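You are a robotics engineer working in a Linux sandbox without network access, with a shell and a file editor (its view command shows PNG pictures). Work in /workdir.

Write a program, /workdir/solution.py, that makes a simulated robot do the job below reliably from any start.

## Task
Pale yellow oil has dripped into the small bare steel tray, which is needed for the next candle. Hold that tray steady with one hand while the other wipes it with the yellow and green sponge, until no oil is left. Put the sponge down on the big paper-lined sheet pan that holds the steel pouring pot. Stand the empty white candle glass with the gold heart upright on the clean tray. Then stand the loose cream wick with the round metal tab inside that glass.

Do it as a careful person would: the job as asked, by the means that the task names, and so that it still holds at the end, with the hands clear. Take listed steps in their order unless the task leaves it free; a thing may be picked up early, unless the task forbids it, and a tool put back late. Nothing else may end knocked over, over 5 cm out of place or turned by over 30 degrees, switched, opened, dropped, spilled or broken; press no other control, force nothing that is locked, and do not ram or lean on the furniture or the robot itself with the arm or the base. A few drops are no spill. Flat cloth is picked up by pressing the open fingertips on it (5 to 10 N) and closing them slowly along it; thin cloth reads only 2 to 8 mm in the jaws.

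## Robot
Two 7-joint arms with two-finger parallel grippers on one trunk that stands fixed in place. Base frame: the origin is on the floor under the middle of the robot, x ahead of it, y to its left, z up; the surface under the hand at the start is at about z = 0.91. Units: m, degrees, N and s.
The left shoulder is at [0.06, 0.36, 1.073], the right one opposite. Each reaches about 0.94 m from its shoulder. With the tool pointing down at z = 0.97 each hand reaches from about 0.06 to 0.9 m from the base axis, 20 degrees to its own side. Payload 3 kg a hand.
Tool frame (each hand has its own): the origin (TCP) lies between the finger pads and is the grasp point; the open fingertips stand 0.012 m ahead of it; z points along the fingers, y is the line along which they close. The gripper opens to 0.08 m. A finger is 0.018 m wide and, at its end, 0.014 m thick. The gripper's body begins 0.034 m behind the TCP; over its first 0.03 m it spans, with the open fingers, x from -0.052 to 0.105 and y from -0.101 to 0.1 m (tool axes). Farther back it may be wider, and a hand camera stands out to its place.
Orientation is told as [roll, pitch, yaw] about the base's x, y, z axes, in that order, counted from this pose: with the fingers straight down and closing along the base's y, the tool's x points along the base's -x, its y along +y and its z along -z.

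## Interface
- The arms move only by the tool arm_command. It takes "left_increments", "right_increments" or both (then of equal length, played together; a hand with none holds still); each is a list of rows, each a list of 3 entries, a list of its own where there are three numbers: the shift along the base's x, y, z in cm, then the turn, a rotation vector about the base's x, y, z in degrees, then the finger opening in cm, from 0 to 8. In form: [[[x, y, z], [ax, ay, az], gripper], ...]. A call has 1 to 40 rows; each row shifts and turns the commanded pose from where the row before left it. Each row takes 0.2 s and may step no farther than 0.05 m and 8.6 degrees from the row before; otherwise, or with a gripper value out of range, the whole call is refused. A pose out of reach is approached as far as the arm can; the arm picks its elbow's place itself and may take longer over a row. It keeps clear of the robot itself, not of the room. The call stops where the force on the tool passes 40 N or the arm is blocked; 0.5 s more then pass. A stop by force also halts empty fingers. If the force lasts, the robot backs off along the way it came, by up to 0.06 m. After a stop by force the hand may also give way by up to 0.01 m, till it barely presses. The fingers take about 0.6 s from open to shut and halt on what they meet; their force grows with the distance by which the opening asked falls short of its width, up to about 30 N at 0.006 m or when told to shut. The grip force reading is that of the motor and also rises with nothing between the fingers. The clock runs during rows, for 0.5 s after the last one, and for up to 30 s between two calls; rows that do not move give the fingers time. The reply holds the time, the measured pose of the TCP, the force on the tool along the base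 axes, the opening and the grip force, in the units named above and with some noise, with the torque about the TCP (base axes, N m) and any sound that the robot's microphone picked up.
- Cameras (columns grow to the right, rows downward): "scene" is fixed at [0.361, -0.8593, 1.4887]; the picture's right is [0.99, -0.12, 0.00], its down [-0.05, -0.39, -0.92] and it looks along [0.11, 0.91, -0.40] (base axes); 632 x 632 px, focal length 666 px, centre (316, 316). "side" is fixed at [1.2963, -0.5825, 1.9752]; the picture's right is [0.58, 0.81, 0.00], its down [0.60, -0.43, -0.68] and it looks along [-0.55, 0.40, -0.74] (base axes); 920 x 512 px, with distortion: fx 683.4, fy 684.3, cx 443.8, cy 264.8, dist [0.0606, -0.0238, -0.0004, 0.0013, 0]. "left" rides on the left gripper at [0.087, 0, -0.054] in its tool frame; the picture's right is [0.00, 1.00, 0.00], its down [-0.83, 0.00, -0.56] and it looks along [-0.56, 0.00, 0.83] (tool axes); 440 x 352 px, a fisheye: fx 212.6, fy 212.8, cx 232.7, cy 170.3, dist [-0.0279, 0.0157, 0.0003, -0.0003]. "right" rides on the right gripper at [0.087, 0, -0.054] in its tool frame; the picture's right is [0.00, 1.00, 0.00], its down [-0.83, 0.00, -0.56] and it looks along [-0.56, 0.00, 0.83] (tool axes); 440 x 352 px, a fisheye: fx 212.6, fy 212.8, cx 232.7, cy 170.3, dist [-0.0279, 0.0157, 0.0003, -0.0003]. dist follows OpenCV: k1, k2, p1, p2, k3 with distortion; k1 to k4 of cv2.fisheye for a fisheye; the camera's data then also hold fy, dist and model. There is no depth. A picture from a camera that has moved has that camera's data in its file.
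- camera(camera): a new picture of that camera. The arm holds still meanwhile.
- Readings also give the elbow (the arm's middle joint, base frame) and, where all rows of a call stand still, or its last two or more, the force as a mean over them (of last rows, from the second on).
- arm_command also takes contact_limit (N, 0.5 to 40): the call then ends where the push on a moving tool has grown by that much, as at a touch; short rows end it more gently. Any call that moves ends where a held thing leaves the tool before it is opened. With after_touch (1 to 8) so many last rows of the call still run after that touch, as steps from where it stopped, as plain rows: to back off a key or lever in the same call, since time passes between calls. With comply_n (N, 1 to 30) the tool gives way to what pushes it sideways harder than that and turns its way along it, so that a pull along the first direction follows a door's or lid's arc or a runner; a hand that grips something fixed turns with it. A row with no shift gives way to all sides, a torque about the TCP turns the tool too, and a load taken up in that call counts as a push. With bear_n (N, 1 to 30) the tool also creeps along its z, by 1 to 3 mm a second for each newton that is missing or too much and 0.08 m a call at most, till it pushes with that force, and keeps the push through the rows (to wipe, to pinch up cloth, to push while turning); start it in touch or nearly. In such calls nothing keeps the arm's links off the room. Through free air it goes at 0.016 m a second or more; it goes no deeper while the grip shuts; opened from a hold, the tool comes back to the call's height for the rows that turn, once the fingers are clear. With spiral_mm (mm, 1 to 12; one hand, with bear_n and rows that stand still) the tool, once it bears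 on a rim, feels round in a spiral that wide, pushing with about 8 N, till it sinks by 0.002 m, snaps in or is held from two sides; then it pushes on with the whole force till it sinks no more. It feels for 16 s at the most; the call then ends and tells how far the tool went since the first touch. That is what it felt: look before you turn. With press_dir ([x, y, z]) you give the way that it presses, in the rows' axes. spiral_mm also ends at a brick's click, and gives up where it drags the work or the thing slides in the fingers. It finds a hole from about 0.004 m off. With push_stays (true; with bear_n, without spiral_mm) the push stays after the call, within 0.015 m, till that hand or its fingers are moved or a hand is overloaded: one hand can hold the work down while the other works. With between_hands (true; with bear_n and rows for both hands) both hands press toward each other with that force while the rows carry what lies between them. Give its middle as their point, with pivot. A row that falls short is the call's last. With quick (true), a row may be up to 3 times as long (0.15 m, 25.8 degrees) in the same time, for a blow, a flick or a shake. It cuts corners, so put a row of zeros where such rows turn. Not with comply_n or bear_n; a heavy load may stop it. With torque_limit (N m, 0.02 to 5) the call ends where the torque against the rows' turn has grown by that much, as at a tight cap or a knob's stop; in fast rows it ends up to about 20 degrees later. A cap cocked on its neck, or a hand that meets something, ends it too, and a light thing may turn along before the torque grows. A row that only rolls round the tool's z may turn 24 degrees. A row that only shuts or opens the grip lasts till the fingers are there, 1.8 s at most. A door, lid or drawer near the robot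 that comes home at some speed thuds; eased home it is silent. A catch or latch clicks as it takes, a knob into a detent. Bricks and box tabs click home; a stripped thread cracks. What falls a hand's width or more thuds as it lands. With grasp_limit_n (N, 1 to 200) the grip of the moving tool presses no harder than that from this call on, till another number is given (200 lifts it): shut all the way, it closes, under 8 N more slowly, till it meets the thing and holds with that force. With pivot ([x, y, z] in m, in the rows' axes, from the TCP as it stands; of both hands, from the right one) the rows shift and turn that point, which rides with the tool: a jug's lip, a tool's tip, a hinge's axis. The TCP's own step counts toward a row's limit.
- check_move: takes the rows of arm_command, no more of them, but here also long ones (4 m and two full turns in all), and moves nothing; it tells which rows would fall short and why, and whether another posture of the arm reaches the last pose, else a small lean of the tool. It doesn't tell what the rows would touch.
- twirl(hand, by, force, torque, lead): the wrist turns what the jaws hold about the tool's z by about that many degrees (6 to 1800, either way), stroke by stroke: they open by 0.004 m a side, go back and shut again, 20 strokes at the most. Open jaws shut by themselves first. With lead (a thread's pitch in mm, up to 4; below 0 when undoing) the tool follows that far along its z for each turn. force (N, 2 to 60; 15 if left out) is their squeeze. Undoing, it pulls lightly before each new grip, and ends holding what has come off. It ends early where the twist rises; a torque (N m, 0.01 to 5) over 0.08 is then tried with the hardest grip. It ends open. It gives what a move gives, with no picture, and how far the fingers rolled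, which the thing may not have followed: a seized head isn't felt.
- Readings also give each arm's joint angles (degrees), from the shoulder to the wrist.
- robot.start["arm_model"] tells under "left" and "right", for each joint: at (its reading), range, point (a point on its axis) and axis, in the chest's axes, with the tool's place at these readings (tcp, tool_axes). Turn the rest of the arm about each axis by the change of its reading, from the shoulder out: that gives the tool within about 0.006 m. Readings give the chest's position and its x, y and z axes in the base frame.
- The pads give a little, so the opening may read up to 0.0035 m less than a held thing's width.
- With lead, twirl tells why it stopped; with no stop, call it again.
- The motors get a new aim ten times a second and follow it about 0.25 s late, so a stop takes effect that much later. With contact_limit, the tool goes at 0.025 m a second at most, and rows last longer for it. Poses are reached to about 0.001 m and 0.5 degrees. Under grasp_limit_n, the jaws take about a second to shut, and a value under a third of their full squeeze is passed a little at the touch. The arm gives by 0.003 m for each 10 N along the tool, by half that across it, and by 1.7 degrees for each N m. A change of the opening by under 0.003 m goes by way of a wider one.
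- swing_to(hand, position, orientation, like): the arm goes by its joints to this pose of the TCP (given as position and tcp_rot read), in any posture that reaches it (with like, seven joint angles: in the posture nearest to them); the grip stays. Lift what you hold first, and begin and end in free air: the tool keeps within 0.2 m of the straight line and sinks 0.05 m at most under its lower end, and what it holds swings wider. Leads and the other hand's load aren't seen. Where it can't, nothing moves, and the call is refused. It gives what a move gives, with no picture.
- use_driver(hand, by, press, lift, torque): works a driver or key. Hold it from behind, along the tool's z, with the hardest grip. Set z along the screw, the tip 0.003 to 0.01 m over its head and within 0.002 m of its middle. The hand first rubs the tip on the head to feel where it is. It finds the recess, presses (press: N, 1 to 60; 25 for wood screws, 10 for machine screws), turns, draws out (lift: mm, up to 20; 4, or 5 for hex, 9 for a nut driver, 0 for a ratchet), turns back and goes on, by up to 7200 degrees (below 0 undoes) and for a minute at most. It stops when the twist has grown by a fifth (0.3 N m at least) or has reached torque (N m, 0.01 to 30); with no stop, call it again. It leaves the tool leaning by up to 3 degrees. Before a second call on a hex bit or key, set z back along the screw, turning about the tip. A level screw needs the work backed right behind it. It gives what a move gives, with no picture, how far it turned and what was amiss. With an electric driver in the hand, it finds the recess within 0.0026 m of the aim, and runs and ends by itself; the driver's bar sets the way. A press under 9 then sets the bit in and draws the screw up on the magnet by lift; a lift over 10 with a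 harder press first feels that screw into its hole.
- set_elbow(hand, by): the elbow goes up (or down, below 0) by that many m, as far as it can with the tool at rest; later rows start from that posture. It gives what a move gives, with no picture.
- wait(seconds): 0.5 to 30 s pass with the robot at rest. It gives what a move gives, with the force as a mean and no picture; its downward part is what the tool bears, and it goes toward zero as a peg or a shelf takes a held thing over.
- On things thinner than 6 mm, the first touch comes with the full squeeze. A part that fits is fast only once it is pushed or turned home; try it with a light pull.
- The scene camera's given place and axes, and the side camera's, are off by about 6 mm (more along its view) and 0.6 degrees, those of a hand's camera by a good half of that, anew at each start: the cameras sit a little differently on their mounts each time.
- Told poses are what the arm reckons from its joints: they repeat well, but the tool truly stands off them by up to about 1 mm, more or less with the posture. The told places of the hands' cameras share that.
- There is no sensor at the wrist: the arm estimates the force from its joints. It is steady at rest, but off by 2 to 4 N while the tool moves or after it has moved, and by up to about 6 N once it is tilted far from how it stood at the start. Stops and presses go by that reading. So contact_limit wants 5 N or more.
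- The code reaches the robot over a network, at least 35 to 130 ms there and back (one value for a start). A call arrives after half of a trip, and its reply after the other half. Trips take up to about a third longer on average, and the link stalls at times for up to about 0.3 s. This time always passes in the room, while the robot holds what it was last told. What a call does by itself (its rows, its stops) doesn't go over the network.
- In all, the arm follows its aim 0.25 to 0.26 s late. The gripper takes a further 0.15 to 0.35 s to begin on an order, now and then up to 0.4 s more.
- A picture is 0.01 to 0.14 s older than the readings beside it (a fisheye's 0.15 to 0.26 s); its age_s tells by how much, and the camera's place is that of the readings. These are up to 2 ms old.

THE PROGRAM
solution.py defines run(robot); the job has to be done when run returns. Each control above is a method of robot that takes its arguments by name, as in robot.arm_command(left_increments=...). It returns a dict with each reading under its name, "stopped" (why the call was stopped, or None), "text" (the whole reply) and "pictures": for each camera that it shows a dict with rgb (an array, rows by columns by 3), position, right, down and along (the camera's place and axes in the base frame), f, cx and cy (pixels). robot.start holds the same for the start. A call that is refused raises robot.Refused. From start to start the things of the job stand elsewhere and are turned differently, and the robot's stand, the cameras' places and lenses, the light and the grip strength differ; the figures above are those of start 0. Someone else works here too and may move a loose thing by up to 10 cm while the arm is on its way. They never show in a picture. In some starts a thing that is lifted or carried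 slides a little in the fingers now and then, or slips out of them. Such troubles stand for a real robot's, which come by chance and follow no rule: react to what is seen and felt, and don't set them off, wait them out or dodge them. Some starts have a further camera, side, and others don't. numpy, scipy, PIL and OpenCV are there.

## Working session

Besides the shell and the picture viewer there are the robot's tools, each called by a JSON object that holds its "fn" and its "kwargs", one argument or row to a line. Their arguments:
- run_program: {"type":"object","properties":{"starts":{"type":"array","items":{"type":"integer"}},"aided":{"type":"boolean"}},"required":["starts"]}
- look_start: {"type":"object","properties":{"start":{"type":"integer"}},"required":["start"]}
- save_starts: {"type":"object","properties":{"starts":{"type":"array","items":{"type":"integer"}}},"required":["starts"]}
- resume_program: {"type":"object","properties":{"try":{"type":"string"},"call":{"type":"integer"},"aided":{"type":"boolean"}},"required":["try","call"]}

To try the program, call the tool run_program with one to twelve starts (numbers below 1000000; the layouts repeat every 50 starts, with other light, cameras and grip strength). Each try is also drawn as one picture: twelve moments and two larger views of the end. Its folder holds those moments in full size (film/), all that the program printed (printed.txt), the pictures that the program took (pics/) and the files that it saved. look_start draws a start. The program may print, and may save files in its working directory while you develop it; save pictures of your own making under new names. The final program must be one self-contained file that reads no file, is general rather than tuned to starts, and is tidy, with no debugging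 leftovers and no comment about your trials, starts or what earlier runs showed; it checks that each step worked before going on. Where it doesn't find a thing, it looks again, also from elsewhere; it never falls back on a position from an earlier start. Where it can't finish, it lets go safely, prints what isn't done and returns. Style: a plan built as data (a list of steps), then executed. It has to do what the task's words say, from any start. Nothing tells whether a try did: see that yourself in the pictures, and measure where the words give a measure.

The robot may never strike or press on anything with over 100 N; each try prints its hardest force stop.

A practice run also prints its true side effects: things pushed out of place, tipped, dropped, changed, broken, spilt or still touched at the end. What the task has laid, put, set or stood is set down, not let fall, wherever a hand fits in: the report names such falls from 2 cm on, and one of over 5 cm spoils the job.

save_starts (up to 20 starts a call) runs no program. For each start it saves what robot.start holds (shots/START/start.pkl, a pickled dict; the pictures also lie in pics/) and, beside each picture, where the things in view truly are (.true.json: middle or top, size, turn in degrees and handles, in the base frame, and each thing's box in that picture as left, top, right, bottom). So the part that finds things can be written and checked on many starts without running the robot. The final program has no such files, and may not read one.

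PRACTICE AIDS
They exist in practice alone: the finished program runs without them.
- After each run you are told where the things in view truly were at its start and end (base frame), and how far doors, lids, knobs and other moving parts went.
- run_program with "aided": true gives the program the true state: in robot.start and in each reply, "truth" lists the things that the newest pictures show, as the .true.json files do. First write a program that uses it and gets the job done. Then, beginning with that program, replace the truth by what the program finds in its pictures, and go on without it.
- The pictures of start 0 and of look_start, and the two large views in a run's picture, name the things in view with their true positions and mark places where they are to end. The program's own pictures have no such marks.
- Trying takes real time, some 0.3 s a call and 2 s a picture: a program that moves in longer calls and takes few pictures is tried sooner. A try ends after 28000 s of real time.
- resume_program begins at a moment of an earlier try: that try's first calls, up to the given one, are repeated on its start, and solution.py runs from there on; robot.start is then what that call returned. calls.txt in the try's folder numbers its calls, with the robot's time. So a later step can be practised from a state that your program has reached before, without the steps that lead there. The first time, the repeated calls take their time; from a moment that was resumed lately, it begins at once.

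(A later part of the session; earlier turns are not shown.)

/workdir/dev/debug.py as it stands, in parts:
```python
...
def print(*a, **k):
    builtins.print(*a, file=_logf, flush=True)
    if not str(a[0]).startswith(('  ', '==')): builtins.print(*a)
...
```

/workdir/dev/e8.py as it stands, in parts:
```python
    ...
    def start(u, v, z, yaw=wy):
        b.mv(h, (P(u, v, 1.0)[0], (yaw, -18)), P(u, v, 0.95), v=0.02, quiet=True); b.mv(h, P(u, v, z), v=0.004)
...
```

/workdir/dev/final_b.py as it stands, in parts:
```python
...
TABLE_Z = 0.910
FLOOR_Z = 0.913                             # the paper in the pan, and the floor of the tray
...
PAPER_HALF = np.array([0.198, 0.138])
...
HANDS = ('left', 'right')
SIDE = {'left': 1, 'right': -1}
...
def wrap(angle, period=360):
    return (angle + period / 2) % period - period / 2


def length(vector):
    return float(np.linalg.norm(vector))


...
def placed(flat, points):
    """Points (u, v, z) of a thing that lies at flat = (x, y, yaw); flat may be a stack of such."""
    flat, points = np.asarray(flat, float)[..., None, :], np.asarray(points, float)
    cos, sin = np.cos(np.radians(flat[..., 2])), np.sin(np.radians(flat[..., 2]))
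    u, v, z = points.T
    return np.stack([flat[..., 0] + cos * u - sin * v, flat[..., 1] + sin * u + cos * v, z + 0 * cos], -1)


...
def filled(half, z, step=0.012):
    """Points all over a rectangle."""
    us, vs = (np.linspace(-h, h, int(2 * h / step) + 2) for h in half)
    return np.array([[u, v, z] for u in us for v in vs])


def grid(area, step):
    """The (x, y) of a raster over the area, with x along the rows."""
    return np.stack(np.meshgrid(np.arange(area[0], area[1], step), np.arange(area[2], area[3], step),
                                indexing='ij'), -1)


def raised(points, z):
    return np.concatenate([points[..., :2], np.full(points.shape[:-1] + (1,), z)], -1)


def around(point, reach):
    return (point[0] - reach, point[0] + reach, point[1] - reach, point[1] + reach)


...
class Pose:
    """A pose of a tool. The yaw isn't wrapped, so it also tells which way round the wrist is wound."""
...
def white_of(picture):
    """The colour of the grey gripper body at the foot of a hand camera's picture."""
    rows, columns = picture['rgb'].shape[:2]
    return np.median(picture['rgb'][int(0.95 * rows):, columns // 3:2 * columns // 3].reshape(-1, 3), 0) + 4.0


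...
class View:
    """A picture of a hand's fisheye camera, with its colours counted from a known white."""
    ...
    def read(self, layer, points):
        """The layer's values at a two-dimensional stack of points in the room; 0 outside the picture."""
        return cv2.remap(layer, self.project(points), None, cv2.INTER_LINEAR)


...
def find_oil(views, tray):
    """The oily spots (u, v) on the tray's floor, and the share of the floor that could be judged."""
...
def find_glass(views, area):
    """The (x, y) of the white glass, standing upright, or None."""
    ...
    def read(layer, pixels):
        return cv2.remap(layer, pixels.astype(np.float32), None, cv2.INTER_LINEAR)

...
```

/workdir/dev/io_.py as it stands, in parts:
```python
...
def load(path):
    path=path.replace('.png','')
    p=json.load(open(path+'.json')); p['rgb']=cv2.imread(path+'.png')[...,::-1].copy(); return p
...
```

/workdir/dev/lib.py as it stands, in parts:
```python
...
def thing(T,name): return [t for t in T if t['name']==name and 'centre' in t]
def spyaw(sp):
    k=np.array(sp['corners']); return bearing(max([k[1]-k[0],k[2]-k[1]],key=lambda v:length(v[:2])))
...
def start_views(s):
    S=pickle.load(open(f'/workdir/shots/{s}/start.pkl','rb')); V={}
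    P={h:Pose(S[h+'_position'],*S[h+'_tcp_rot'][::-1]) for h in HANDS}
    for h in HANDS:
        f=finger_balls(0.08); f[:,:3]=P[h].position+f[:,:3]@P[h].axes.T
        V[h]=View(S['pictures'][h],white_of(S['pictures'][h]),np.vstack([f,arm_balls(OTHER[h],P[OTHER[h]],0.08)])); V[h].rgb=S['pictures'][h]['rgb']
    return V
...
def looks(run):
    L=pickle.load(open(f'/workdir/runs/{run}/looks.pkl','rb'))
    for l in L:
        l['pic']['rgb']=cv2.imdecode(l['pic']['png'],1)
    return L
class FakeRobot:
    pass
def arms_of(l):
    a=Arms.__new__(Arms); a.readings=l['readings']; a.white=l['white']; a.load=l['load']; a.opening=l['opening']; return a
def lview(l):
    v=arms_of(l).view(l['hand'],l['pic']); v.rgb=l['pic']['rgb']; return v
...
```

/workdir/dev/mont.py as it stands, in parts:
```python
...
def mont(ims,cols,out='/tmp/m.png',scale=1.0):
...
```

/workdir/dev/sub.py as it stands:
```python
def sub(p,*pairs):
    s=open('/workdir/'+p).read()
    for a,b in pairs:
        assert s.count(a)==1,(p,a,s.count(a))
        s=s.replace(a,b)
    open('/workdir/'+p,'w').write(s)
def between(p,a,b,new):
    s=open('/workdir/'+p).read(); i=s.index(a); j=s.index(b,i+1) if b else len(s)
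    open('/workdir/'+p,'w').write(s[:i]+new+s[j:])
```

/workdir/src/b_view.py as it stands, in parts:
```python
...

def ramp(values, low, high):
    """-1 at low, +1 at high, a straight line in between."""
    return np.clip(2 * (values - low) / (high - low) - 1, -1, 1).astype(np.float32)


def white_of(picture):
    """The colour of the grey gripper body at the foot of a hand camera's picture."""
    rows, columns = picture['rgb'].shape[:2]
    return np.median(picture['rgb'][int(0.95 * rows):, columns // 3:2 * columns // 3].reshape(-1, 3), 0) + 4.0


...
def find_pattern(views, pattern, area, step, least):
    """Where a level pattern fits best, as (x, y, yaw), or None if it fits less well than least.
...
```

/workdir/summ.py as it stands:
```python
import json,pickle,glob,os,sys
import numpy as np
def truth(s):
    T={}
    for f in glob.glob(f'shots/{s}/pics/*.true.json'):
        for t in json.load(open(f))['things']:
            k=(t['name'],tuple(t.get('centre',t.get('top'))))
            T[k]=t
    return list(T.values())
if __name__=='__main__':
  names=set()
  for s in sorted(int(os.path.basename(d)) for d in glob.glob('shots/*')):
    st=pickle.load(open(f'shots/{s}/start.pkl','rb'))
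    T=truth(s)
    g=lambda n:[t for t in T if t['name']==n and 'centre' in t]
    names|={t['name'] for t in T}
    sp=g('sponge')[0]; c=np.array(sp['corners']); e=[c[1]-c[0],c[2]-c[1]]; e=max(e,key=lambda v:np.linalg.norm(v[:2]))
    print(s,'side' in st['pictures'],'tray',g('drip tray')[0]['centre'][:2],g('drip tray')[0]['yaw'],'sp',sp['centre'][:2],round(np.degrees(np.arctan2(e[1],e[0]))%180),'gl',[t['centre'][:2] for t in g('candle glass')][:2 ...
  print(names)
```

```bash
cd /workdir/dev; cat > w2.py <<'E'
from lib import *
rows=[]
ss=sorted(int(os.path.basename(p)) for p in glob.glob('/workdir/shots/*'))
tiles=[]
for s in ss:
    S=pickle.load(open(f'/workdir/shots/{s}/start.pkl','rb'))
    for h in HANDS:
        p=S['pictures'][h]; P=Pose(S[h+'_position'],*S[h+'_tcp_rot'][::-1])
        v=View(p,np.array([160,160,160.]))
        rgb=p['rgb'].astype(np.float32)+4
        loc=(v.position-P.position)@P.axes
        al=v.axes[2]@P.axes
        cells=raised(grid((0.2,0.8,-0.5,0.5),0.01),TABLE_Z)
        ok=v.read(v.clear,cells)>0.99
        c=v.read(rgb,cells)[ok]
        lg=np.log(c); r=lg[:,0]-lg[:,1]; y=lg[:,1]-lg[:,2]
        w=white_of(p)
        rows.append([s,SIDE[h],*loc,*al,np.median(r),np.median(y),np.median(lg[:,1]),np.log(w[0]/w[1]),np.log(w[1]/w[2]),np.log(w[1])])
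R=np.array(rows); np.save('/tmp/R.npy',R)
np.set_printoptions(precision=3,suppress=True,linewidth=200)
print('min',R.min(0)); print('max',R.max(0)); print('std',R.std(0)); print('med',np.median(R,0))
d=R[:,8:11]-R[:,11:14]
print('wood-body',np.percentile(d,[0,2,5,25,50,75,95,100],axis=0))
print('wood',np.percentile(R[:,8:11],[0,2,5,25,50,75,95,100],axis=0))
print('body',np.percentile(R[:,11:14],[0,2,5,25,50,75,95,98,100],axis=0))
for r in R[np.argsort(-R[:,11])[:14]]: print(r)
E
python w2.py
```

```text
min [ 0.    -1.     0.085 -0.002 -0.055 -0.564 -0.002  0.826  0.201  0.296  4.462 -0.109 -0.115  4.691]
max [173.      1.      0.088   0.002  -0.051  -0.56    0.003   0.828   0.419   0.48    5.157   0.365   0.18    5.455]
std [60.189  1.     0.001  0.001  0.001  0.001  0.001  0.     0.032  0.025  0.116  0.043  0.028  0.12 ]
med [114.5     0.      0.087   0.     -0.054  -0.562  -0.      0.827   0.347   0.407   4.892   0.023   0.01    5.13 ]
wood-body [[ 0.013  0.267 -0.437]
 [ 0.242  0.363 -0.332]
 [ 0.29   0.382 -0.309]
 [ 0.316  0.391 -0.273]
 [ 0.328  0.398 -0.245]
 [ 0.34   0.403 -0.216]
 [ 0.357  0.411 -0.158]
 [ 0.364  0.425  0.147]]
wood [[0.201 0.296 4.462]
 [0.273 0.36  4.61 ]
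 [0.297 0.371 4.666]
 [0.329 0.391 4.812]
 [0.347 0.407 4.892]
 [0.365 0.424 4.956]
 [0.396 0.447 5.047]
 [0.419 0.48  5.157]]
body [[-0.109 -0.115  4.691]
 [-0.064 -0.032  4.86 ]
 [-0.028 -0.021  4.923]
 [ 0.    -0.006  5.043]
 [ 0.023  0.01   5.13 ]
 [ 0.039  0.025  5.189]
 [ 0.075  0.054  5.294]
 [ 0.096  0.069  5.366]
 [ 0.365  0.18   5.455]]
[134.      1.      0.087  -0.001  -0.053  -0.56   -0.001   0.828   0.378   0.447   4.839   0.365   0.18    4.691]
[152.      1.      0.088   0.     -0.053  -0.563   0.001   0.826   0.396   0.447   4.956   0.152   0.08    5.136]
[116.     -1.      0.086  -0.001  -0.054  -0.563  -0.001   0.827   0.378   0.422   4.906   0.145   0.105   4.949]
[104.      1.      0.085   0.001  -0.053  -0.563  -0.      0.826   0.419   0.443   4.801   0.118   0.051   5.075]
[132.     -1.      0.087   0.     -0.054  -0.562   0.002   0.827   0.409   0.46    4.837   0.081   0.056   5.112]
[155.      1.      0.085   0.     -0.053  -0.562   0.002   0.827   0.398   0.458   4.933   0.079   0.067   5.136]
[156.     -1.      0.086   0.     -0.055  -0.562  -0.      0.827   0.39    0.436   4.822   0.079   0.045   5.063]
[153.     -1.      0.086   0.     -0.054  -0.562  -0.001   0.827   0.392   0.467   4.798   0.076   0.061   5.03 ]
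[133.      1.      0.087  -0.001  -0.053  -0.563  -0.      0.827   0.4     0.453   4.702   0.075   0.058   4.949]
[113.      1.      0.085  -0.     -0.053  -0.562   0.001   0.827   0.394   0.45    4.809   0.075   0.046   5.043]
[20.    -1.     0.086 -0.    -0.055 -0.562  0.003  0.827  0.351  0.426  4.743  0.071  0.041  5.011]
[ 9.     1.     0.086  0.    -0.053 -0.563  0.001  0.827  0.393  0.44   4.901  0.07   0.031  5.112]
[150.     -1.      0.087   0.     -0.055  -0.564  -0.001   0.826   0.306   0.397   4.974   0.069   0.068   5.03 ]
[20.     1.     0.088  0.    -0.053 -0.562  0.002  0.828  0.395  0.44   4.866  0.069  0.036  5.13 ]
```

```bash
cd /workdir/dev; cat > w3.py <<'E'
from lib import *
rows=[]
ss=sorted(int(os.path.basename(p)) for p in glob.glob('/workdir/shots/*'))
R=np.load('/tmp/R.npy'); k=0
T0=json.load(open('/workdir/shots/100/pics/000_scene.true.json'))
print([ (t['name'],list(t)) for t in (T0 if isinstance(T0,list) else T0.get('things',T0))][:30])
E
python w3.py; cat summ.py | head -30; ls; grep -l start_views *.py
```

```text
[('sponge', ['name', 'centre', 'corners', 'top_z', 'box']), ('drip tray', ['name', 'centre', 'size', 'yaw', 'tilt', 'foot_top_z', 'box']), ('front sheet pan', ['name', 'top', 'size', 'yaw']), ('candle glass', ['name', 'centre', 'size', 'yaw', 'tilt', 'foot_top_z', 'box']), ('drip tray', ['name', 'top', 'size', 'yaw']), ('tabbed wick', ['name', 'centre', 'size', 'yaw', 'tilt', 'foot_top_z', 'box']), ('kitchen scale tare button', ['name', 'centre', 'handles', 'moves', 'axis', 'now', 'shut_open']), ('candle glass', ['name', 'centre', 'size', 'yaw', 'tilt', 'foot_top_z', 'box']), ('curled label strip', ['name', 'centre', 'size', 'yaw', 'tilt', 'foot_top_z', 'box']), ('stirring stick', ['name', 'centre', 'size', 'yaw', 'tilt', 'foot_top_z',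 'box']), ('sheet pan', ['name', 'centre', 'size', 'yaw', 'tilt', 'foot_top_z', 'box']), ('stirring stick', ['name', 'centre', 'size', 'yaw', 'tilt', 'foot_top_z', 'box']), ('kitchen scale', ['name', 'centre', 'size', 'yaw', 'tilt', 'foot_top_z', 'box']), ('parchment liner', ['name', 'centre', 'corners', 'top_z', 'own_corners', 'lies_open', 'box']), ('beaker', ['name', 'centre', 'size', 'yaw', 'tilt', 'foot_top_z', 'box'])]
base.py
brief.py
col.py
debug.py
e1.py
e2.py
e3.py
e4.py
e5.py
e6.py
e7.py
e8.py
fake.py
final_a.py
final_b.py
io_.py
kin.py
lib.py
mkresume.py
mont.py
pics.py
sub.py
t1.py
t10.py
t11.py
t12.py
t13.py
t14.py
t15.py
t2.py
t3.py
t30.py
t31.py
t32.py
t33.py
t34.py
t35.py
t36.py
t37.py
t4.py
t5.py
t6.py
t7.py
t8.py
t9.py
w2.py
w3.py
wplan.py
x_fault.py
x_glass.py
x_ho.py
x_ho2.py
x_lean.py
x_pad.py
x_slide.py
x_tol.py
lib.py
t1.py
t2.py
t3.py
t5.py
t6.py
t7.pycat: summ.py: No such file or directory
```

```bash
cd /workdir/dev; cat /workdir/summ.py | head -30; cat t1.py; cat t2.py; python - <<'E'
import json
T=json.load(open('/workdir/shots/100/pics/000_scene.true.json'))
for t in T if isinstance(T,list) else T['things']:
    if t['name'] in('front sheet pan','parchment liner','drip tray'): print(t)
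E
```

```text
import json,pickle,glob,os,sys
import numpy as np
def truth(s):
    T={}
    for f in glob.glob(f'shots/{s}/pics/*.true.json'):
        for t in json.load(open(f))['things']:
            k=(t['name'],tuple(t.get('centre',t.get('top'))))
            T[k]=t
    return list(T.values())
if __name__=='__main__':
  names=set()
  for s in sorted(int(os.path.basename(d)) for d in glob.glob('shots/*')):
    st=pickle.load(open(f'shots/{s}/start.pkl','rb'))
    T=truth(s)
    g=lambda n:[t for t in T if t['name']==n and 'centre' in t]
    names|={t['name'] for t in T}
    sp=g('sponge')[0]; c=np.array(sp['corners']); e=[c[1]-c[0],c[2]-c[1]]; e=max(e,key=lambda v:np.linalg.norm(v[:2]))
    print(s,'side' in st['pictures'],'tray',g('drip tray')[0]['centre'][:2],g('drip tray')[0]['yaw'],'sp',sp['centre'][:2],round(np.degrees(np.arctan2(e[1],e[0]))%180),'gl',[t['centre'][:2] for t in g('candle glass')][:2],'wick',[(t['centre'][:2],t['yaw']) for t in g('tabbed wick')])
  print(names)
from lib import *
ims=[]
for s in range(30):
    V=start_views(s); T=truth(s); vs=list(V.values()); t0=time.time(); out=[]
    for name,fn in(('sponge',find_sponge),('drip tray',find_tray),('sheet pan',find_pan)):
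        f=fn(vs); t=thing(T,name)[0] if name!='sheet pan' else dict(centre=np.array(thing(T,'tabbed wick')[0]['centre'])+[-.014,.003,0],yaw=-91); y=spyaw(t) if name=='sponge' else t['yaw']
        out.append('%s fit %.2f '%(name[:4],find_pattern.fit)+('NONE' if f is None else '%5.1f %5.1f %5.1f'%(*(1000*(f[:2]-t['centre'][:2])),wrap(f[2]-y,180))))
    print(s,' | '.join(out),'%.2f'%(time.time()-t0))
    if s in(3,):
        for v in vs: ims+=[v.rgb[...,::-1],show(v.grey),show(v.green),show(v.paper)]
mont(ims,4)
from lib import *
ims=[]
for s in range(30):
    V=start_views(s); T=truth(s); t=thing(T,'drip tray')[0]; fl=[*t['centre'][:2],t['yaw']]
    g=grid((-.1,.1,-.07,.07),0.002); P=placed(fl,raised(g,FLOOR_Z).reshape(-1,3)).reshape(*g.shape[:2],3)
    for h,v in V.items():
        y=v.read(v.yellow.astype(np.float32),P); r=v.read(v.red.astype(np.float32),P); c=v.read(v.clear,P)
        ims.append(np.hstack([v.read(v.rgb,P)[...,::-1],np.dstack([show(((y-r)*6-0.5)*c)]*3)]))
mont(ims,10,scale=1.25)
{'name': 'drip tray', 'centre': [0.406, 0.135, 0.915], 'size': [0.2, 0.14, 0.011], 'yaw': 9.0, 'tilt': 0, 'foot_top_z': [0.91, 0.921], 'box': [261, 337, 396, 374]}
{'name': 'front sheet pan', 'top': [0.735, -0.074, 0.912], 'size': [0.4, 0.28], 'yaw': -91.0}
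{'name': 'drip tray', 'top': [0.406, 0.138, 0.912], 'size': [0.18, 0.128], 'yaw': 9.0}
{'name': 'parchment liner', 'centre': [0.743, -0.074, 0.914], 'corners': [[0.889, -0.263, 0.932], [0.89, 0.115, 0.923], [0.59, 0.137, 0.913], [0.585, -0.281, 0.913]], 'top_z': 0.932, 'own_corners': [[0.59, 0.137, 0.913], [0.585, -0.281, 0.913], [0.889, -0.263, 0.932], [0.893, 0.111, 0.93]], 'lies_open': 1.0, 'box': [267, 374, 604, 499]}
```

```bash
cd /workdir/dev; cat > w3.py <<'E'
from lib import *
os.chdir('/workdir')
rows=[]
ss=sorted(int(os.path.basename(p)) for p in glob.glob('/workdir/shots/*'))
R=np.load('/tmp/R.npy'); k=0
for s in ss:
    S=pickle.load(open(f'/workdir/shots/{s}/start.pkl','rb')); T=truth(s)
    pan=[t for t in T if t['name']=='front sheet pan'][0]; pan=[*pan['top'][:2],pan['yaw']]
    for h in HANDS:
        p=S['pictures'][h]; v=View(p,np.ones(3))
        pts=placed(pan,filled(PAPER_HALF-0.02,FLOOR_Z,0.004))[None]
        lg=v.read(v.logs,pts)[0]; r=lg[:,0]-lg[:,1]; y=lg[:,1]-lg[:,2]
        ok=(y-R[k,9]>-0.12)&(r-R[k,8]<-0.03)
        n,m=p['rgb'].shape[:2]
        c=np.log(p['rgb'][n//10:n//2,m//5:4*m//5].reshape(-1,3)+4.0)
        med=np.median(c,0)
        rows.append([np.median(r[ok]),np.median(y[ok]),np.median(lg[ok,1]),ok.mean(),np.median(c[:,0]-c[:,1]),np.median(c[:,1]-c[:,2]),np.median(c[:,1]),med[0]-med[1],med[1]-med[2],med[1]]); k+=1
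Q=np.array(rows); np.set_printoptions(precision=3,suppress=True,linewidth=200)
pc=[0,2,5,25,50,75,95,98,100]
for name,ref in (('body',R[:,11:14]),('wood',R[:,8:11]),('mid',Q[:,4:7]),('midmed',Q[:,7:10])):
    print(name); print(np.percentile(Q[:,:3]-ref,pc,axis=0).T)
print('mid-body'); print(np.percentile(Q[:,4:7]-R[:,11:14],pc,axis=0).T)
print('midmed-body'); print(np.percentile(Q[:,7:10]-R[:,11:14],pc,axis=0).T)
print(np.percentile(Q[:,3],pc))
E
python w3.py
```

```text
body
[[-0.09   0.177  0.197  0.213  0.22   0.228  0.236  0.24   0.242]
 [ 0.25   0.352  0.366  0.373  0.378  0.384  0.392  0.397  0.403]
 [-0.199 -0.177 -0.16  -0.117 -0.087 -0.056 -0.005  0.052  0.251]]
wood
[[-0.131 -0.127 -0.124 -0.114 -0.108 -0.103 -0.089 -0.082 -0.04 ]
 [-0.036 -0.032 -0.03  -0.024 -0.019 -0.013 -0.007 -0.006 -0.003]
 [ 0.059  0.088  0.098  0.134  0.157  0.176  0.202  0.212  0.29 ]]
mid
[[-0.137 -0.129 -0.126 -0.117 -0.111 -0.106 -0.093 -0.065 -0.015]
 [-0.045 -0.04  -0.037 -0.028 -0.021 -0.015 -0.007 -0.005  0.002]
 [ 0.032  0.081  0.086  0.119  0.148  0.172  0.211  0.225  0.251]]
midmed
[[-0.148 -0.131 -0.126 -0.11  -0.099 -0.089 -0.074 -0.07  -0.062]
 [-0.054 -0.048 -0.043 -0.038 -0.032 -0.023 -0.011  0.001  0.012]
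 [ 0.032  0.081  0.086  0.119  0.148  0.172  0.211  0.225  0.251]]
mid-body
[[ 0.028  0.221  0.297  0.321  0.332  0.341  0.357  0.363  0.368]
 [ 0.268  0.368  0.383  0.393  0.4    0.406  0.419  0.421  0.432]
 [-0.344 -0.319 -0.314 -0.268 -0.239 -0.205 -0.15  -0.085  0.137]]
midmed-body
[[-0.006  0.257  0.282  0.303  0.319  0.334  0.359  0.366  0.384]
 [ 0.278  0.375  0.388  0.402  0.409  0.415  0.424  0.429  0.438]
 [-0.344 -0.319 -0.314 -0.268 -0.239 -0.205 -0.15  -0.085  0.137]]
[0.459 0.483 0.492 0.525 0.6   0.644 0.656 0.659 0.665]
```

```bash
cd /workdir/dev; cat >> w3.py <<'E'
d=Q[:,:3]-R[:,8:11]; ims=[]
for k in np.argsort(-d[:,0])[:4].tolist()+np.argsort(d[:,0])[:2].tolist():
    s,h=int(R[k,0]),'left' if R[k,1]>0 else 'right'
    print(s,h,d[k],R[k,8:14],Q[k,:3]); ims.append(pickle.load(open(f'/workdir/shots/{s}/start.pkl','rb'))['pictures'][h]['rgb'][...,::-1])
mont(ims,3)
E
python w3.py | tail -6
```

```text
156 left [-0.04  -0.003  0.167] [0.284 0.38  4.998 0.045 0.023 5.165] [0.244 0.377 5.165]
131 left [-0.057 -0.01   0.191] [ 0.281  0.376  4.892  0.017 -0.006  5.159] [0.224 0.366 5.083]
152 left [-0.061 -0.006  0.166] [0.396 0.447 4.956 0.152 0.08  5.136] [0.335 0.441 5.122]
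168 left [-0.082 -0.006  0.209] [ 0.323  0.361  4.701  0.028 -0.021  4.949] [0.24  0.355 4.91 ]
15 right [-0.131 -0.02   0.197] [0.386 0.43  4.648 0.022 0.007 4.913] [0.255 0.411 4.845]
11 left [-0.129 -0.023  0.193] [ 0.345  0.414  4.742 -0.012  0.006  5.106] [0.216 0.391 4.936]
```

View /tmp/m.png

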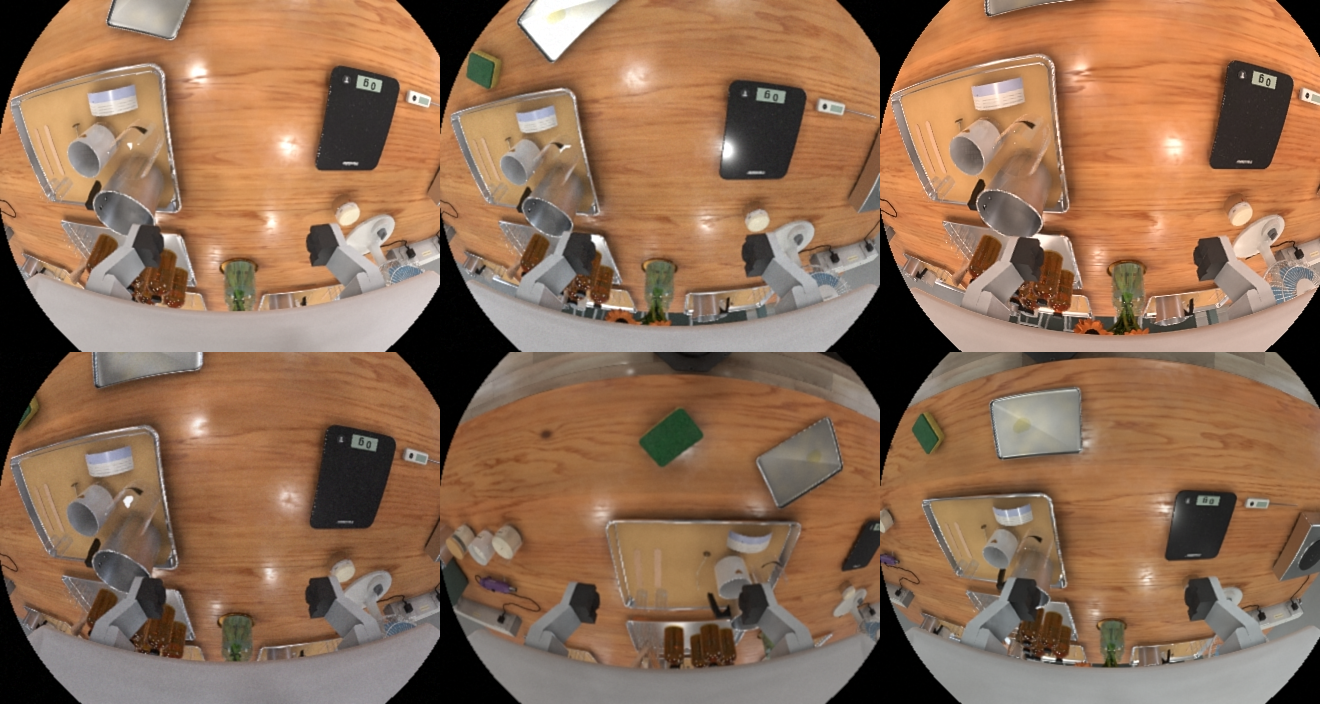

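```bash
cd /workdir/dev; cat > w4.py <<'E'
exec(open('w3.py').read().split('pc=[')[0]); pc=[0,2,5,25,50,75,95,98,100]
PP=[pickle.load(open(f'/workdir/shots/{s}/start.pkl','rb'))['pictures'][h] for s in ss for h in HANDS]
def est(p,lo,hi,box):
    n,m=p['rgb'].shape[:2]
    px=cv2.blur(p['rgb'].astype(np.float32),(5,5))[int(box[0]*n):int(box[1]*n),int(box[2]*m):int((1-box[2])*m)].reshape(-1,3)+4
    o=np.argsort(px[:,0]/px[:,2] if box[3] else px[:,0]/px[:,1]); w=np.log(px[o[int(lo*len(o)):int(hi*len(o))]].mean(0))
    return [w[0]-w[1],w[1]-w[2],w[1]]
for lo,hi,box in ((.5,.9,(.1,.6,.2,0)),(.5,.8,(.1,.6,.15,0)),(.6,.9,(.15,.65,.15,0)),(.5,.9,(.2,.6,.1,0)),(.5,.9,(.15,.65,.15,1))):
    E=np.array([est(p,lo,hi,box) for p in PP])
    print(lo,hi,box); print(np.percentile(Q[:,:3]-E,pc,axis=0).T); print(np.median(E-R[:,11:14],0))
E
python w4.py
```

```text
0.5 0.9 (0.1, 0.6, 0.2, 0)
[[-0.158 -0.149 -0.147 -0.139 -0.132 -0.128 -0.12  -0.116 -0.113]
 [-0.059 -0.054 -0.052 -0.047 -0.044 -0.037 -0.031 -0.029 -0.011]
 [ 0.071  0.126  0.137  0.17   0.191  0.213  0.244  0.253  0.268]]
[ 0.353  0.421 -0.284]
0.5 0.8 (0.1, 0.6, 0.15, 0)
[[-0.152 -0.144 -0.142 -0.134 -0.128 -0.124 -0.117 -0.114 -0.107]
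 [-0.059 -0.054 -0.051 -0.047 -0.043 -0.038 -0.031 -0.03  -0.01 ]
 [ 0.062  0.119  0.131  0.163  0.183  0.204  0.236  0.242  0.261]]
[ 0.349  0.421 -0.277]
0.6 0.9 (0.15, 0.65, 0.15, 0)
[[-0.159 -0.156 -0.153 -0.144 -0.138 -0.135 -0.129 -0.128 -0.12 ]
 [-0.067 -0.061 -0.059 -0.054 -0.049 -0.044 -0.038 -0.036 -0.034]
 [ 0.104  0.141  0.151  0.183  0.202  0.227  0.262  0.27   0.292]]
[ 0.358  0.427 -0.294]
0.5 0.9 (0.2, 0.6, 0.1, 0)
[[-0.159 -0.152 -0.149 -0.138 -0.134 -0.13  -0.122 -0.11  -0.097]
 [-0.065 -0.06  -0.056 -0.052 -0.046 -0.039 -0.014 -0.011 -0.005]
 [ 0.104  0.133  0.139  0.169  0.192  0.214  0.247  0.257  0.272]]
[ 0.355  0.423 -0.283]
0.5 0.9 (0.15, 0.65, 0.15, 1)
[[-0.152 -0.149 -0.146 -0.136 -0.13  -0.126 -0.12  -0.118 -0.106]
 [-0.065 -0.059 -0.057 -0.052 -0.047 -0.041 -0.034 -0.031 -0.024]
 [ 0.084  0.127  0.136  0.171  0.189  0.214  0.245  0.26   0.278]]
[ 0.35   0.425 -0.281]
```

```bash
cd /workdir/dev; python - <<'E'
from sub import sub
sub('/workdir/src/b_view.py',('''    """The colour of the grey gripper body at the foot of a hand camera's picture."""
    rows, columns = picture['rgb'].shape[:2]
    return np.median(picture['rgb'][int(0.95 * rows):, columns // 3:2 * columns // 3].reshape(-1, 3), 0) + 4.0
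''','''    """How a light grey looks to a hand's camera, judged by the wood that fills most of its view from high up."""
    rows, columns = picture['rgb'].shape[:2]
    middle = picture['rgb'][int(0.15 * rows):int(0.65 * rows), int(0.15 * columns):int(0.85 * columns)]
    colours = cv2.blur(middle.astype(np.float32), (5, 5)).reshape(-1, 3) + 4
    by_redness = colours[np.argsort(colours[:, 0] / colours[:, 1])]
    return by_redness[int(0.6 * len(colours)):int(0.9 * len(colours))].mean(0) / WOOD
'''),('''def ramp(values''','''WOOD = np.array([1.066, 0.745, 0.486])      # the table's red, green and blue, as shares of those of a light grey


def ramp(values'''))
sub('lib.py',("""    for l in L:
        l['pic']['rgb']=cv2.imdecode(l['pic']['png'],1)
""","""    for l in L:
        l['pic']['rgb']=cv2.imdecode(l['pic']['png'],1)
    if L and L[0]['step']=='survey':
        W={l['hand']:white_of(l['pic']) for l in L[:2]}
        for l in L: l['old_white']=l['white']; l['white']=W
"""))
E
cat > w5.py <<'E'
from lib import *
os.chdir('/workdir')
ss=sorted(int(os.path.basename(p)) for p in glob.glob('/workdir/shots/*')); rows=[]
for s in ss:
    V=start_views(s); T=truth(s); vs=list(V.values()); row=[s]
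    for name,fn in(('sponge',find_sponge),('drip tray',find_tray),('sheet pan',find_pan)):
        f=fn(vs)
        if name=='sheet pan':
            t=[t for t in T if t['name']=='front sheet pan'][0]; t=dict(centre=t['top'],yaw=t['yaw'])
        else: t=thing(T,name)[0]
        y=spyaw(t) if name=='sponge' else t['yaw']
        row+=[find_pattern.fit]+([np.nan]*2 if f is None else [1000*length(f[:2]-t['centre'][:2]),abs(wrap(f[2]-y,180))])
    rows.append(row)
R=np.array(rows); np.set_printoptions(precision=2,suppress=True,linewidth=200)
print(np.nanpercentile(R[:,1:],[0,5,50,95,100],axis=0))
print(R[np.isnan(R).any(1)|(R[:,2]>12)|(R[:,5]>12)|(R[:,8]>15)])
E
time python w5.py
```

```text
[[ 0.26  0.23  0.    0.34  0.37  0.    0.41  0.05  0.01]
 [ 0.38  0.77  0.03  0.5   1.07  0.03  0.49  1.08  0.04]
 [ 0.77  3.63  0.57  0.75  4.02  0.34  0.6   3.96  0.39]
 [ 0.91  9.88  2.33  0.82  8.54  1.32  0.65  8.27  0.89]
 [ 0.93 15.11  7.51  0.85 12.08  3.41  0.67  9.41  2.49]]
[[  4.     0.66   3.44   1.4    0.34    nan    nan   0.59   3.37   0.49]
 [ 16.     0.27    nan    nan   0.65   4.29   0.7    0.66   1.85   0.65]
 [ 22.     0.41    nan    nan   0.82   1.6    0.12   0.6    1.2    0.51]
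 [ 27.     0.34    nan    nan   0.43   5.01   1.33   0.58   5.82   0.35]
 [100.     0.51  15.11   0.2    0.59   9.74   0.84   0.55   5.9    0.09]
 [103.     0.7    6.38   0.93   0.72  12.08   1.14   0.58   8.19   0.02]
 [117.     0.67  13.61   0.71   0.75   7.81   0.28   0.44   8.42   2.49]
 [123.     0.69  12.96   0.36   0.76   4.02   1.48   0.56   8.33   0.51]
 [124.     0.36    nan    nan   0.65   6.84   0.78   0.6    7.6    0.34]
 [126.     0.26    nan    nan   0.49   6.23   0.09   0.63   3.93   0.01]
 [127.     0.44    nan    nan   0.7    2.77   0.14   0.62   4.4    0.58]
 [133.     0.38    nan    nan   0.5    5.04   0.52   0.64   1.63   0.5 ]
 [152.     0.43    nan    nan   0.66   9.42   0.14   0.54   3.99   0.08]
 [164.     0.62  13.4    7.51   0.78   7.45   1.31   0.41   5.67   0.35]
 [166.     0.37    nan    nan   0.69   2.42   0.44   0.63   2.86   0.28]]Traceback (most recent call last):
  File "<stdin>", line 2, in <module>
  File "/workdir/dev/sub.py", line 2, in sub
    s=open('/workdir/'+p).read()
      ~~~~^^^^^^^^^^^^^^^
FileNotFoundError: [Errno 2] No such file or directory: '/workdir//workdir/src/b_view.py'

real	0m54.456s
user	0m54.200s
sys	0m0.366s
```

```bash
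cd /workdir/dev; python - <<'E'
from sub import sub
sub('src/b_view.py',('''    """The colour of the grey gripper body at the foot of a hand camera's picture."""
    rows, columns = picture['rgb'].shape[:2]
    return np.median(picture['rgb'][int(0.95 * rows):, columns // 3:2 * columns // 3].reshape(-1, 3), 0) + 4.0
''','''    """How a light grey looks to a hand's camera, judged by the wood that fills most of its view from high up."""
    rows, columns = picture['rgb'].shape[:2]
    middle = picture['rgb'][int(0.15 * rows):int(0.65 * rows), int(0.15 * columns):int(0.85 * columns)]
    colours = cv2.blur(middle.astype(np.float32), (5, 5)).reshape(-1, 3) + 4
    by_redness = colours[np.argsort(colours[:, 0] / colours[:, 1])]
    return by_redness[int(0.6 * len(colours)):int(0.9 * len(colours))].mean(0) / WOOD
'''),('''def ramp(values''','''WOOD = np.array([1.066, 0.745, 0.486])      # the table's red, green and blue, as shares of those of a light grey


def ramp(values'''))
sub('dev/lib.py',("""    for l in L:
        l['pic']['rgb']=cv2.imdecode(l['pic']['png'],1)
""","""    for l in L:
        l['pic']['rgb']=cv2.imdecode(l['pic']['png'],1)
    if L and L[0]['step']=='survey':
        W={l['hand']:white_of(l['pic']) for l in L[:2]}
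        for l in L: l['old_white']=l['white']; l['white']=W
"""))
E
time python w5.py; cat fake.py | head -40; ls /workdir/runs/*/looks.pkl | wc -l; nproc
```

```text
[[ 0.27  0.17  0.    0.35  0.54  0.    0.41  0.3   0.02]
 [ 0.38  0.52  0.06  0.5   0.87  0.01  0.5   1.19  0.07]
 [ 0.77  3.52  0.5   0.76  4.08  0.28  0.61  4.04  0.41]
 [ 0.91  9.9   2.02  0.81  8.45  1.44  0.66  8.21  0.99]
 [ 0.93 16.33  6.07  0.84 11.79  2.39  0.68  9.48  2.49]]
[[  4.     0.67   3.52   1.35   0.35    nan    nan   0.6    3.1    0.5 ]
 [ 16.     0.27    nan    nan   0.66   4.15   0.6    0.65   1.86   0.7 ]
 [ 22.     0.41    nan    nan   0.8    1.57   0.07   0.62   1.29   0.5 ]
 [ 27.     0.34    nan    nan   0.43   5.2    1.57   0.58   5.52   0.37]
 [100.     0.52  15.     0.35   0.58   9.76   1.02   0.56   6.37   0.2 ]
 [117.     0.67  13.69   1.69   0.74   7.4    1.12   0.44   8.52   2.49]
 [123.     0.69  12.8    0.42   0.76   3.93   1.45   0.54   7.75   0.87]
 [124.     0.35    nan    nan   0.66   6.71   0.68   0.59   7.73   0.32]
 [126.     0.27    nan    nan   0.5    6.15   0.05   0.61   4.34   0.12]
 [127.     0.44    nan    nan   0.7    2.68   0.13   0.63   4.32   0.62]
 [133.     0.38    nan    nan   0.5    4.77   0.7    0.65   1.67   0.5 ]
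 [152.     0.43    nan    nan   0.68   8.64   0.01   0.51   4.13   0.07]
 [164.     0.64  16.33   0.06   0.78   7.48   1.42   0.41   8.1    1.84]
 [166.     0.37    nan    nan   0.7    2.61   0.52   0.62   2.9    0.28]]
import sys,pickle,copy; sys.path[:0]=['/workdir']
import os; os.chdir('/tmp')
from solution import *
class R:
    class Refused(Exception): pass
    def __init__(s,n): s.start=pickle.load(open(f'/workdir/shots/{n}/start.pkl','rb')); s.L={k:v for k,v in s.start.items() if k!='pictures'}; s.yaw={h:0 for h in HANDS}; s.k=0
    def camera(s,camera): return dict(pictures={camera:s.start['pictures'][camera]})
    def arm_command(s,**k):
        L=s.L=copy.deepcopy(s.L); L['stopped']=None; L['text']=''
        for h in HANDS:
            rows=k.get(h+'_increments')
            if rows is None: continue
            assert 1<=len(rows)<=40
            r,p,y=L[h+'_tcp_rot']; P=Pose(L[h+'_position'],s.yaw[h],p,r)
            for d,a,g in rows:
                assert length(d)<=5 and length(a)<=8.6,(d,a)
                P=Pose.from_axes(P.position+np.array(d)/100,turned(a)@P.axes,P.angles[0])
            s.yaw[h]=P.angles[0]; L[h+'_position']=P.position.round(4).tolist(); L[h+'_tcp_rot']=[P.angles[2],P.angles[1],wrap(P.angles[0])]
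            L[h+'_joint angles']=[0,0,0,0,0,0,SIDE[h]*P.angles[0]]
            from solution import LOG
            L[h+'_grip_width']=g/100+0.0015 if g>0 else 0.005 if 'glass' in LOG['step'] and 'wick' not in LOG['step'] else 0.0015
            n=len(rows); L[h+'_finger_force']=6
            if 'contact_limit' in k and LOG['step'] in('hold_tray','stand_glass_on_tray','stand_wick_in_glass'): L['stopped']='touch'
        L['time_s']+=0.2*n*(1 if 'contact_limit' not in k else 1)+0.6
        return L
import solution
oil0=solution.find_oil
solution.find_oil=lambda v,t:(oil0(v,t)[0][:0 if LOG['step']=='check_tray_clean' else None],1.0)
solution.lies_within=lambda *a:True
solution.find_lying_wick=lambda *a:Frame(*(p[0] for p in lying_wicks(np.array([[0.749,-0.075,-1.]]),-1)))
solution.refit_wick=(lambda f:lambda *a:(f(*a)[0],1))(solution.refit_wick)
run(R(int(sys.argv[1])))
80
2
real	0m57.501s
user	0m57.258s
sys	0m0.368s
```

```bash
cd /workdir/dev; cat > w6.py <<'E'
from lib import *
import re,ast
runs={}
for f in sorted(glob.glob('/workdir/runs/*/looks.pkl')):
    r=f.split('/')[-2]
    t=open(f'/workdir/runs/{r}/log.txt').read()
    if t.startswith('== survey') and '== check_sponge' in t or r.startswith('055'): runs[r.split('start')[1]]=r
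part=int(sys.argv[1]); out=[]
for r in list(runs.values())[part::2]:
    L=looks(r); cache={}
    def V(k,old):
        l=dict(L[k]); 
        if old: l['white']=l['old_white']
        return lview(l)
    for line in open(f'/workdir/runs/{r}/log.txt'):
        m=re.match(r'  > (find_sponge|find_tray|find_pan|find_glass|find_oil) (\[[^\]]*\]) (.*) fit',line)
        if not m: continue
        name,ks=m[1],ast.literal_eval(m[2]); res=[]
        if name=='find_oil':
            if L[ks[-1]]['step']=='survey' : continue
            for old in (1,0):
                o,j=find_oil([V(k,old) for k in ks],tray); res+=[len(o),j]
        else:
            if m[3]=='None': continue
            x=np.array(ast.literal_eval(m[3]))
            if name=='find_tray': tray=x
            for old in (1,0):
                y=globals()[name]([V(k,old) for k in ks],around(x,{'find_pan':0.3,'find_glass':0.03}.get(name,0.15)))
                res+=[find_glass.fit[0] if name=='find_glass' else find_pattern.fit, np.nan if y is None else 1000*length(y[:2]-x[:2])]
        out.append((r,name,ks,L[ks[-1]]['step'],res))
pickle.dump(out,open(f'/tmp/w6_{part}.pkl','wb'))
E
(python w6.py 0 & python w6.py 1; wait); cat > w7.py <<'E'
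import pickle,numpy as np
np.set_printoptions(precision=2,suppress=True,linewidth=200)
O=pickle.load(open('/tmp/w6_0.pkl','rb'))+pickle.load(open('/tmp/w6_1.pkl','rb'))
print(len({o[0] for o in O}))
for n in ('find_sponge','find_tray','find_pan','find_glass','find_oil'):
    A=[o for o in O if o[1]==n]; R=np.array([o[4] for o in A]); print(n,len(R)); print(np.nanpercentile(R,[0,5,50,95,100],axis=0).T)
    for o in A:
        a=o[4]
        if (n!='find_oil' and (a[2]<a[0]-0.04 or not a[3]<2.5)) or (n=='find_oil' and ((a[0]>0)!=(a[2]>0) or a[3]<a[1]-0.05)): print('  ',o[:4],np.array(a))
E
python w7.py
```

```text
Traceback (most recent call last):
  File "/workdir/dev/w6.py", line 6, in <module>
    t=open(f'/workdir/runs/{r}/log.txt').read()
      ~~~~^^^^^^^^^^^^^^^^^^^^^^^^^^^^^^
FileNotFoundError: [Errno 2] No such file or directory: '/workdir/runs/013_start0/log.txt'
Traceback (most recent call last):
  File "/workdir/dev/w6.py", line 6, in <module>
    t=open(f'/workdir/runs/{r}/log.txt').read()
      ~~~~^^^^^^^^^^^^^^^^^^^^^^^^^^^^^^
FileNotFoundError: [Errno 2] No such file or directory: '/workdir/runs/013_start0/log.txt'
Traceback (most recent call last):
  File "/workdir/dev/w7.py", line 3, in <module>
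    O=pickle.load(open('/tmp/w6_0.pkl','rb'))+pickle.load(open('/tmp/w6_1.pkl','rb'))
                  ~~~~^^^^^^^^^^^^^^^^^^^^^^
FileNotFoundError: [Errno 2] No such file or directory: '/tmp/w6_0.pkl'
```

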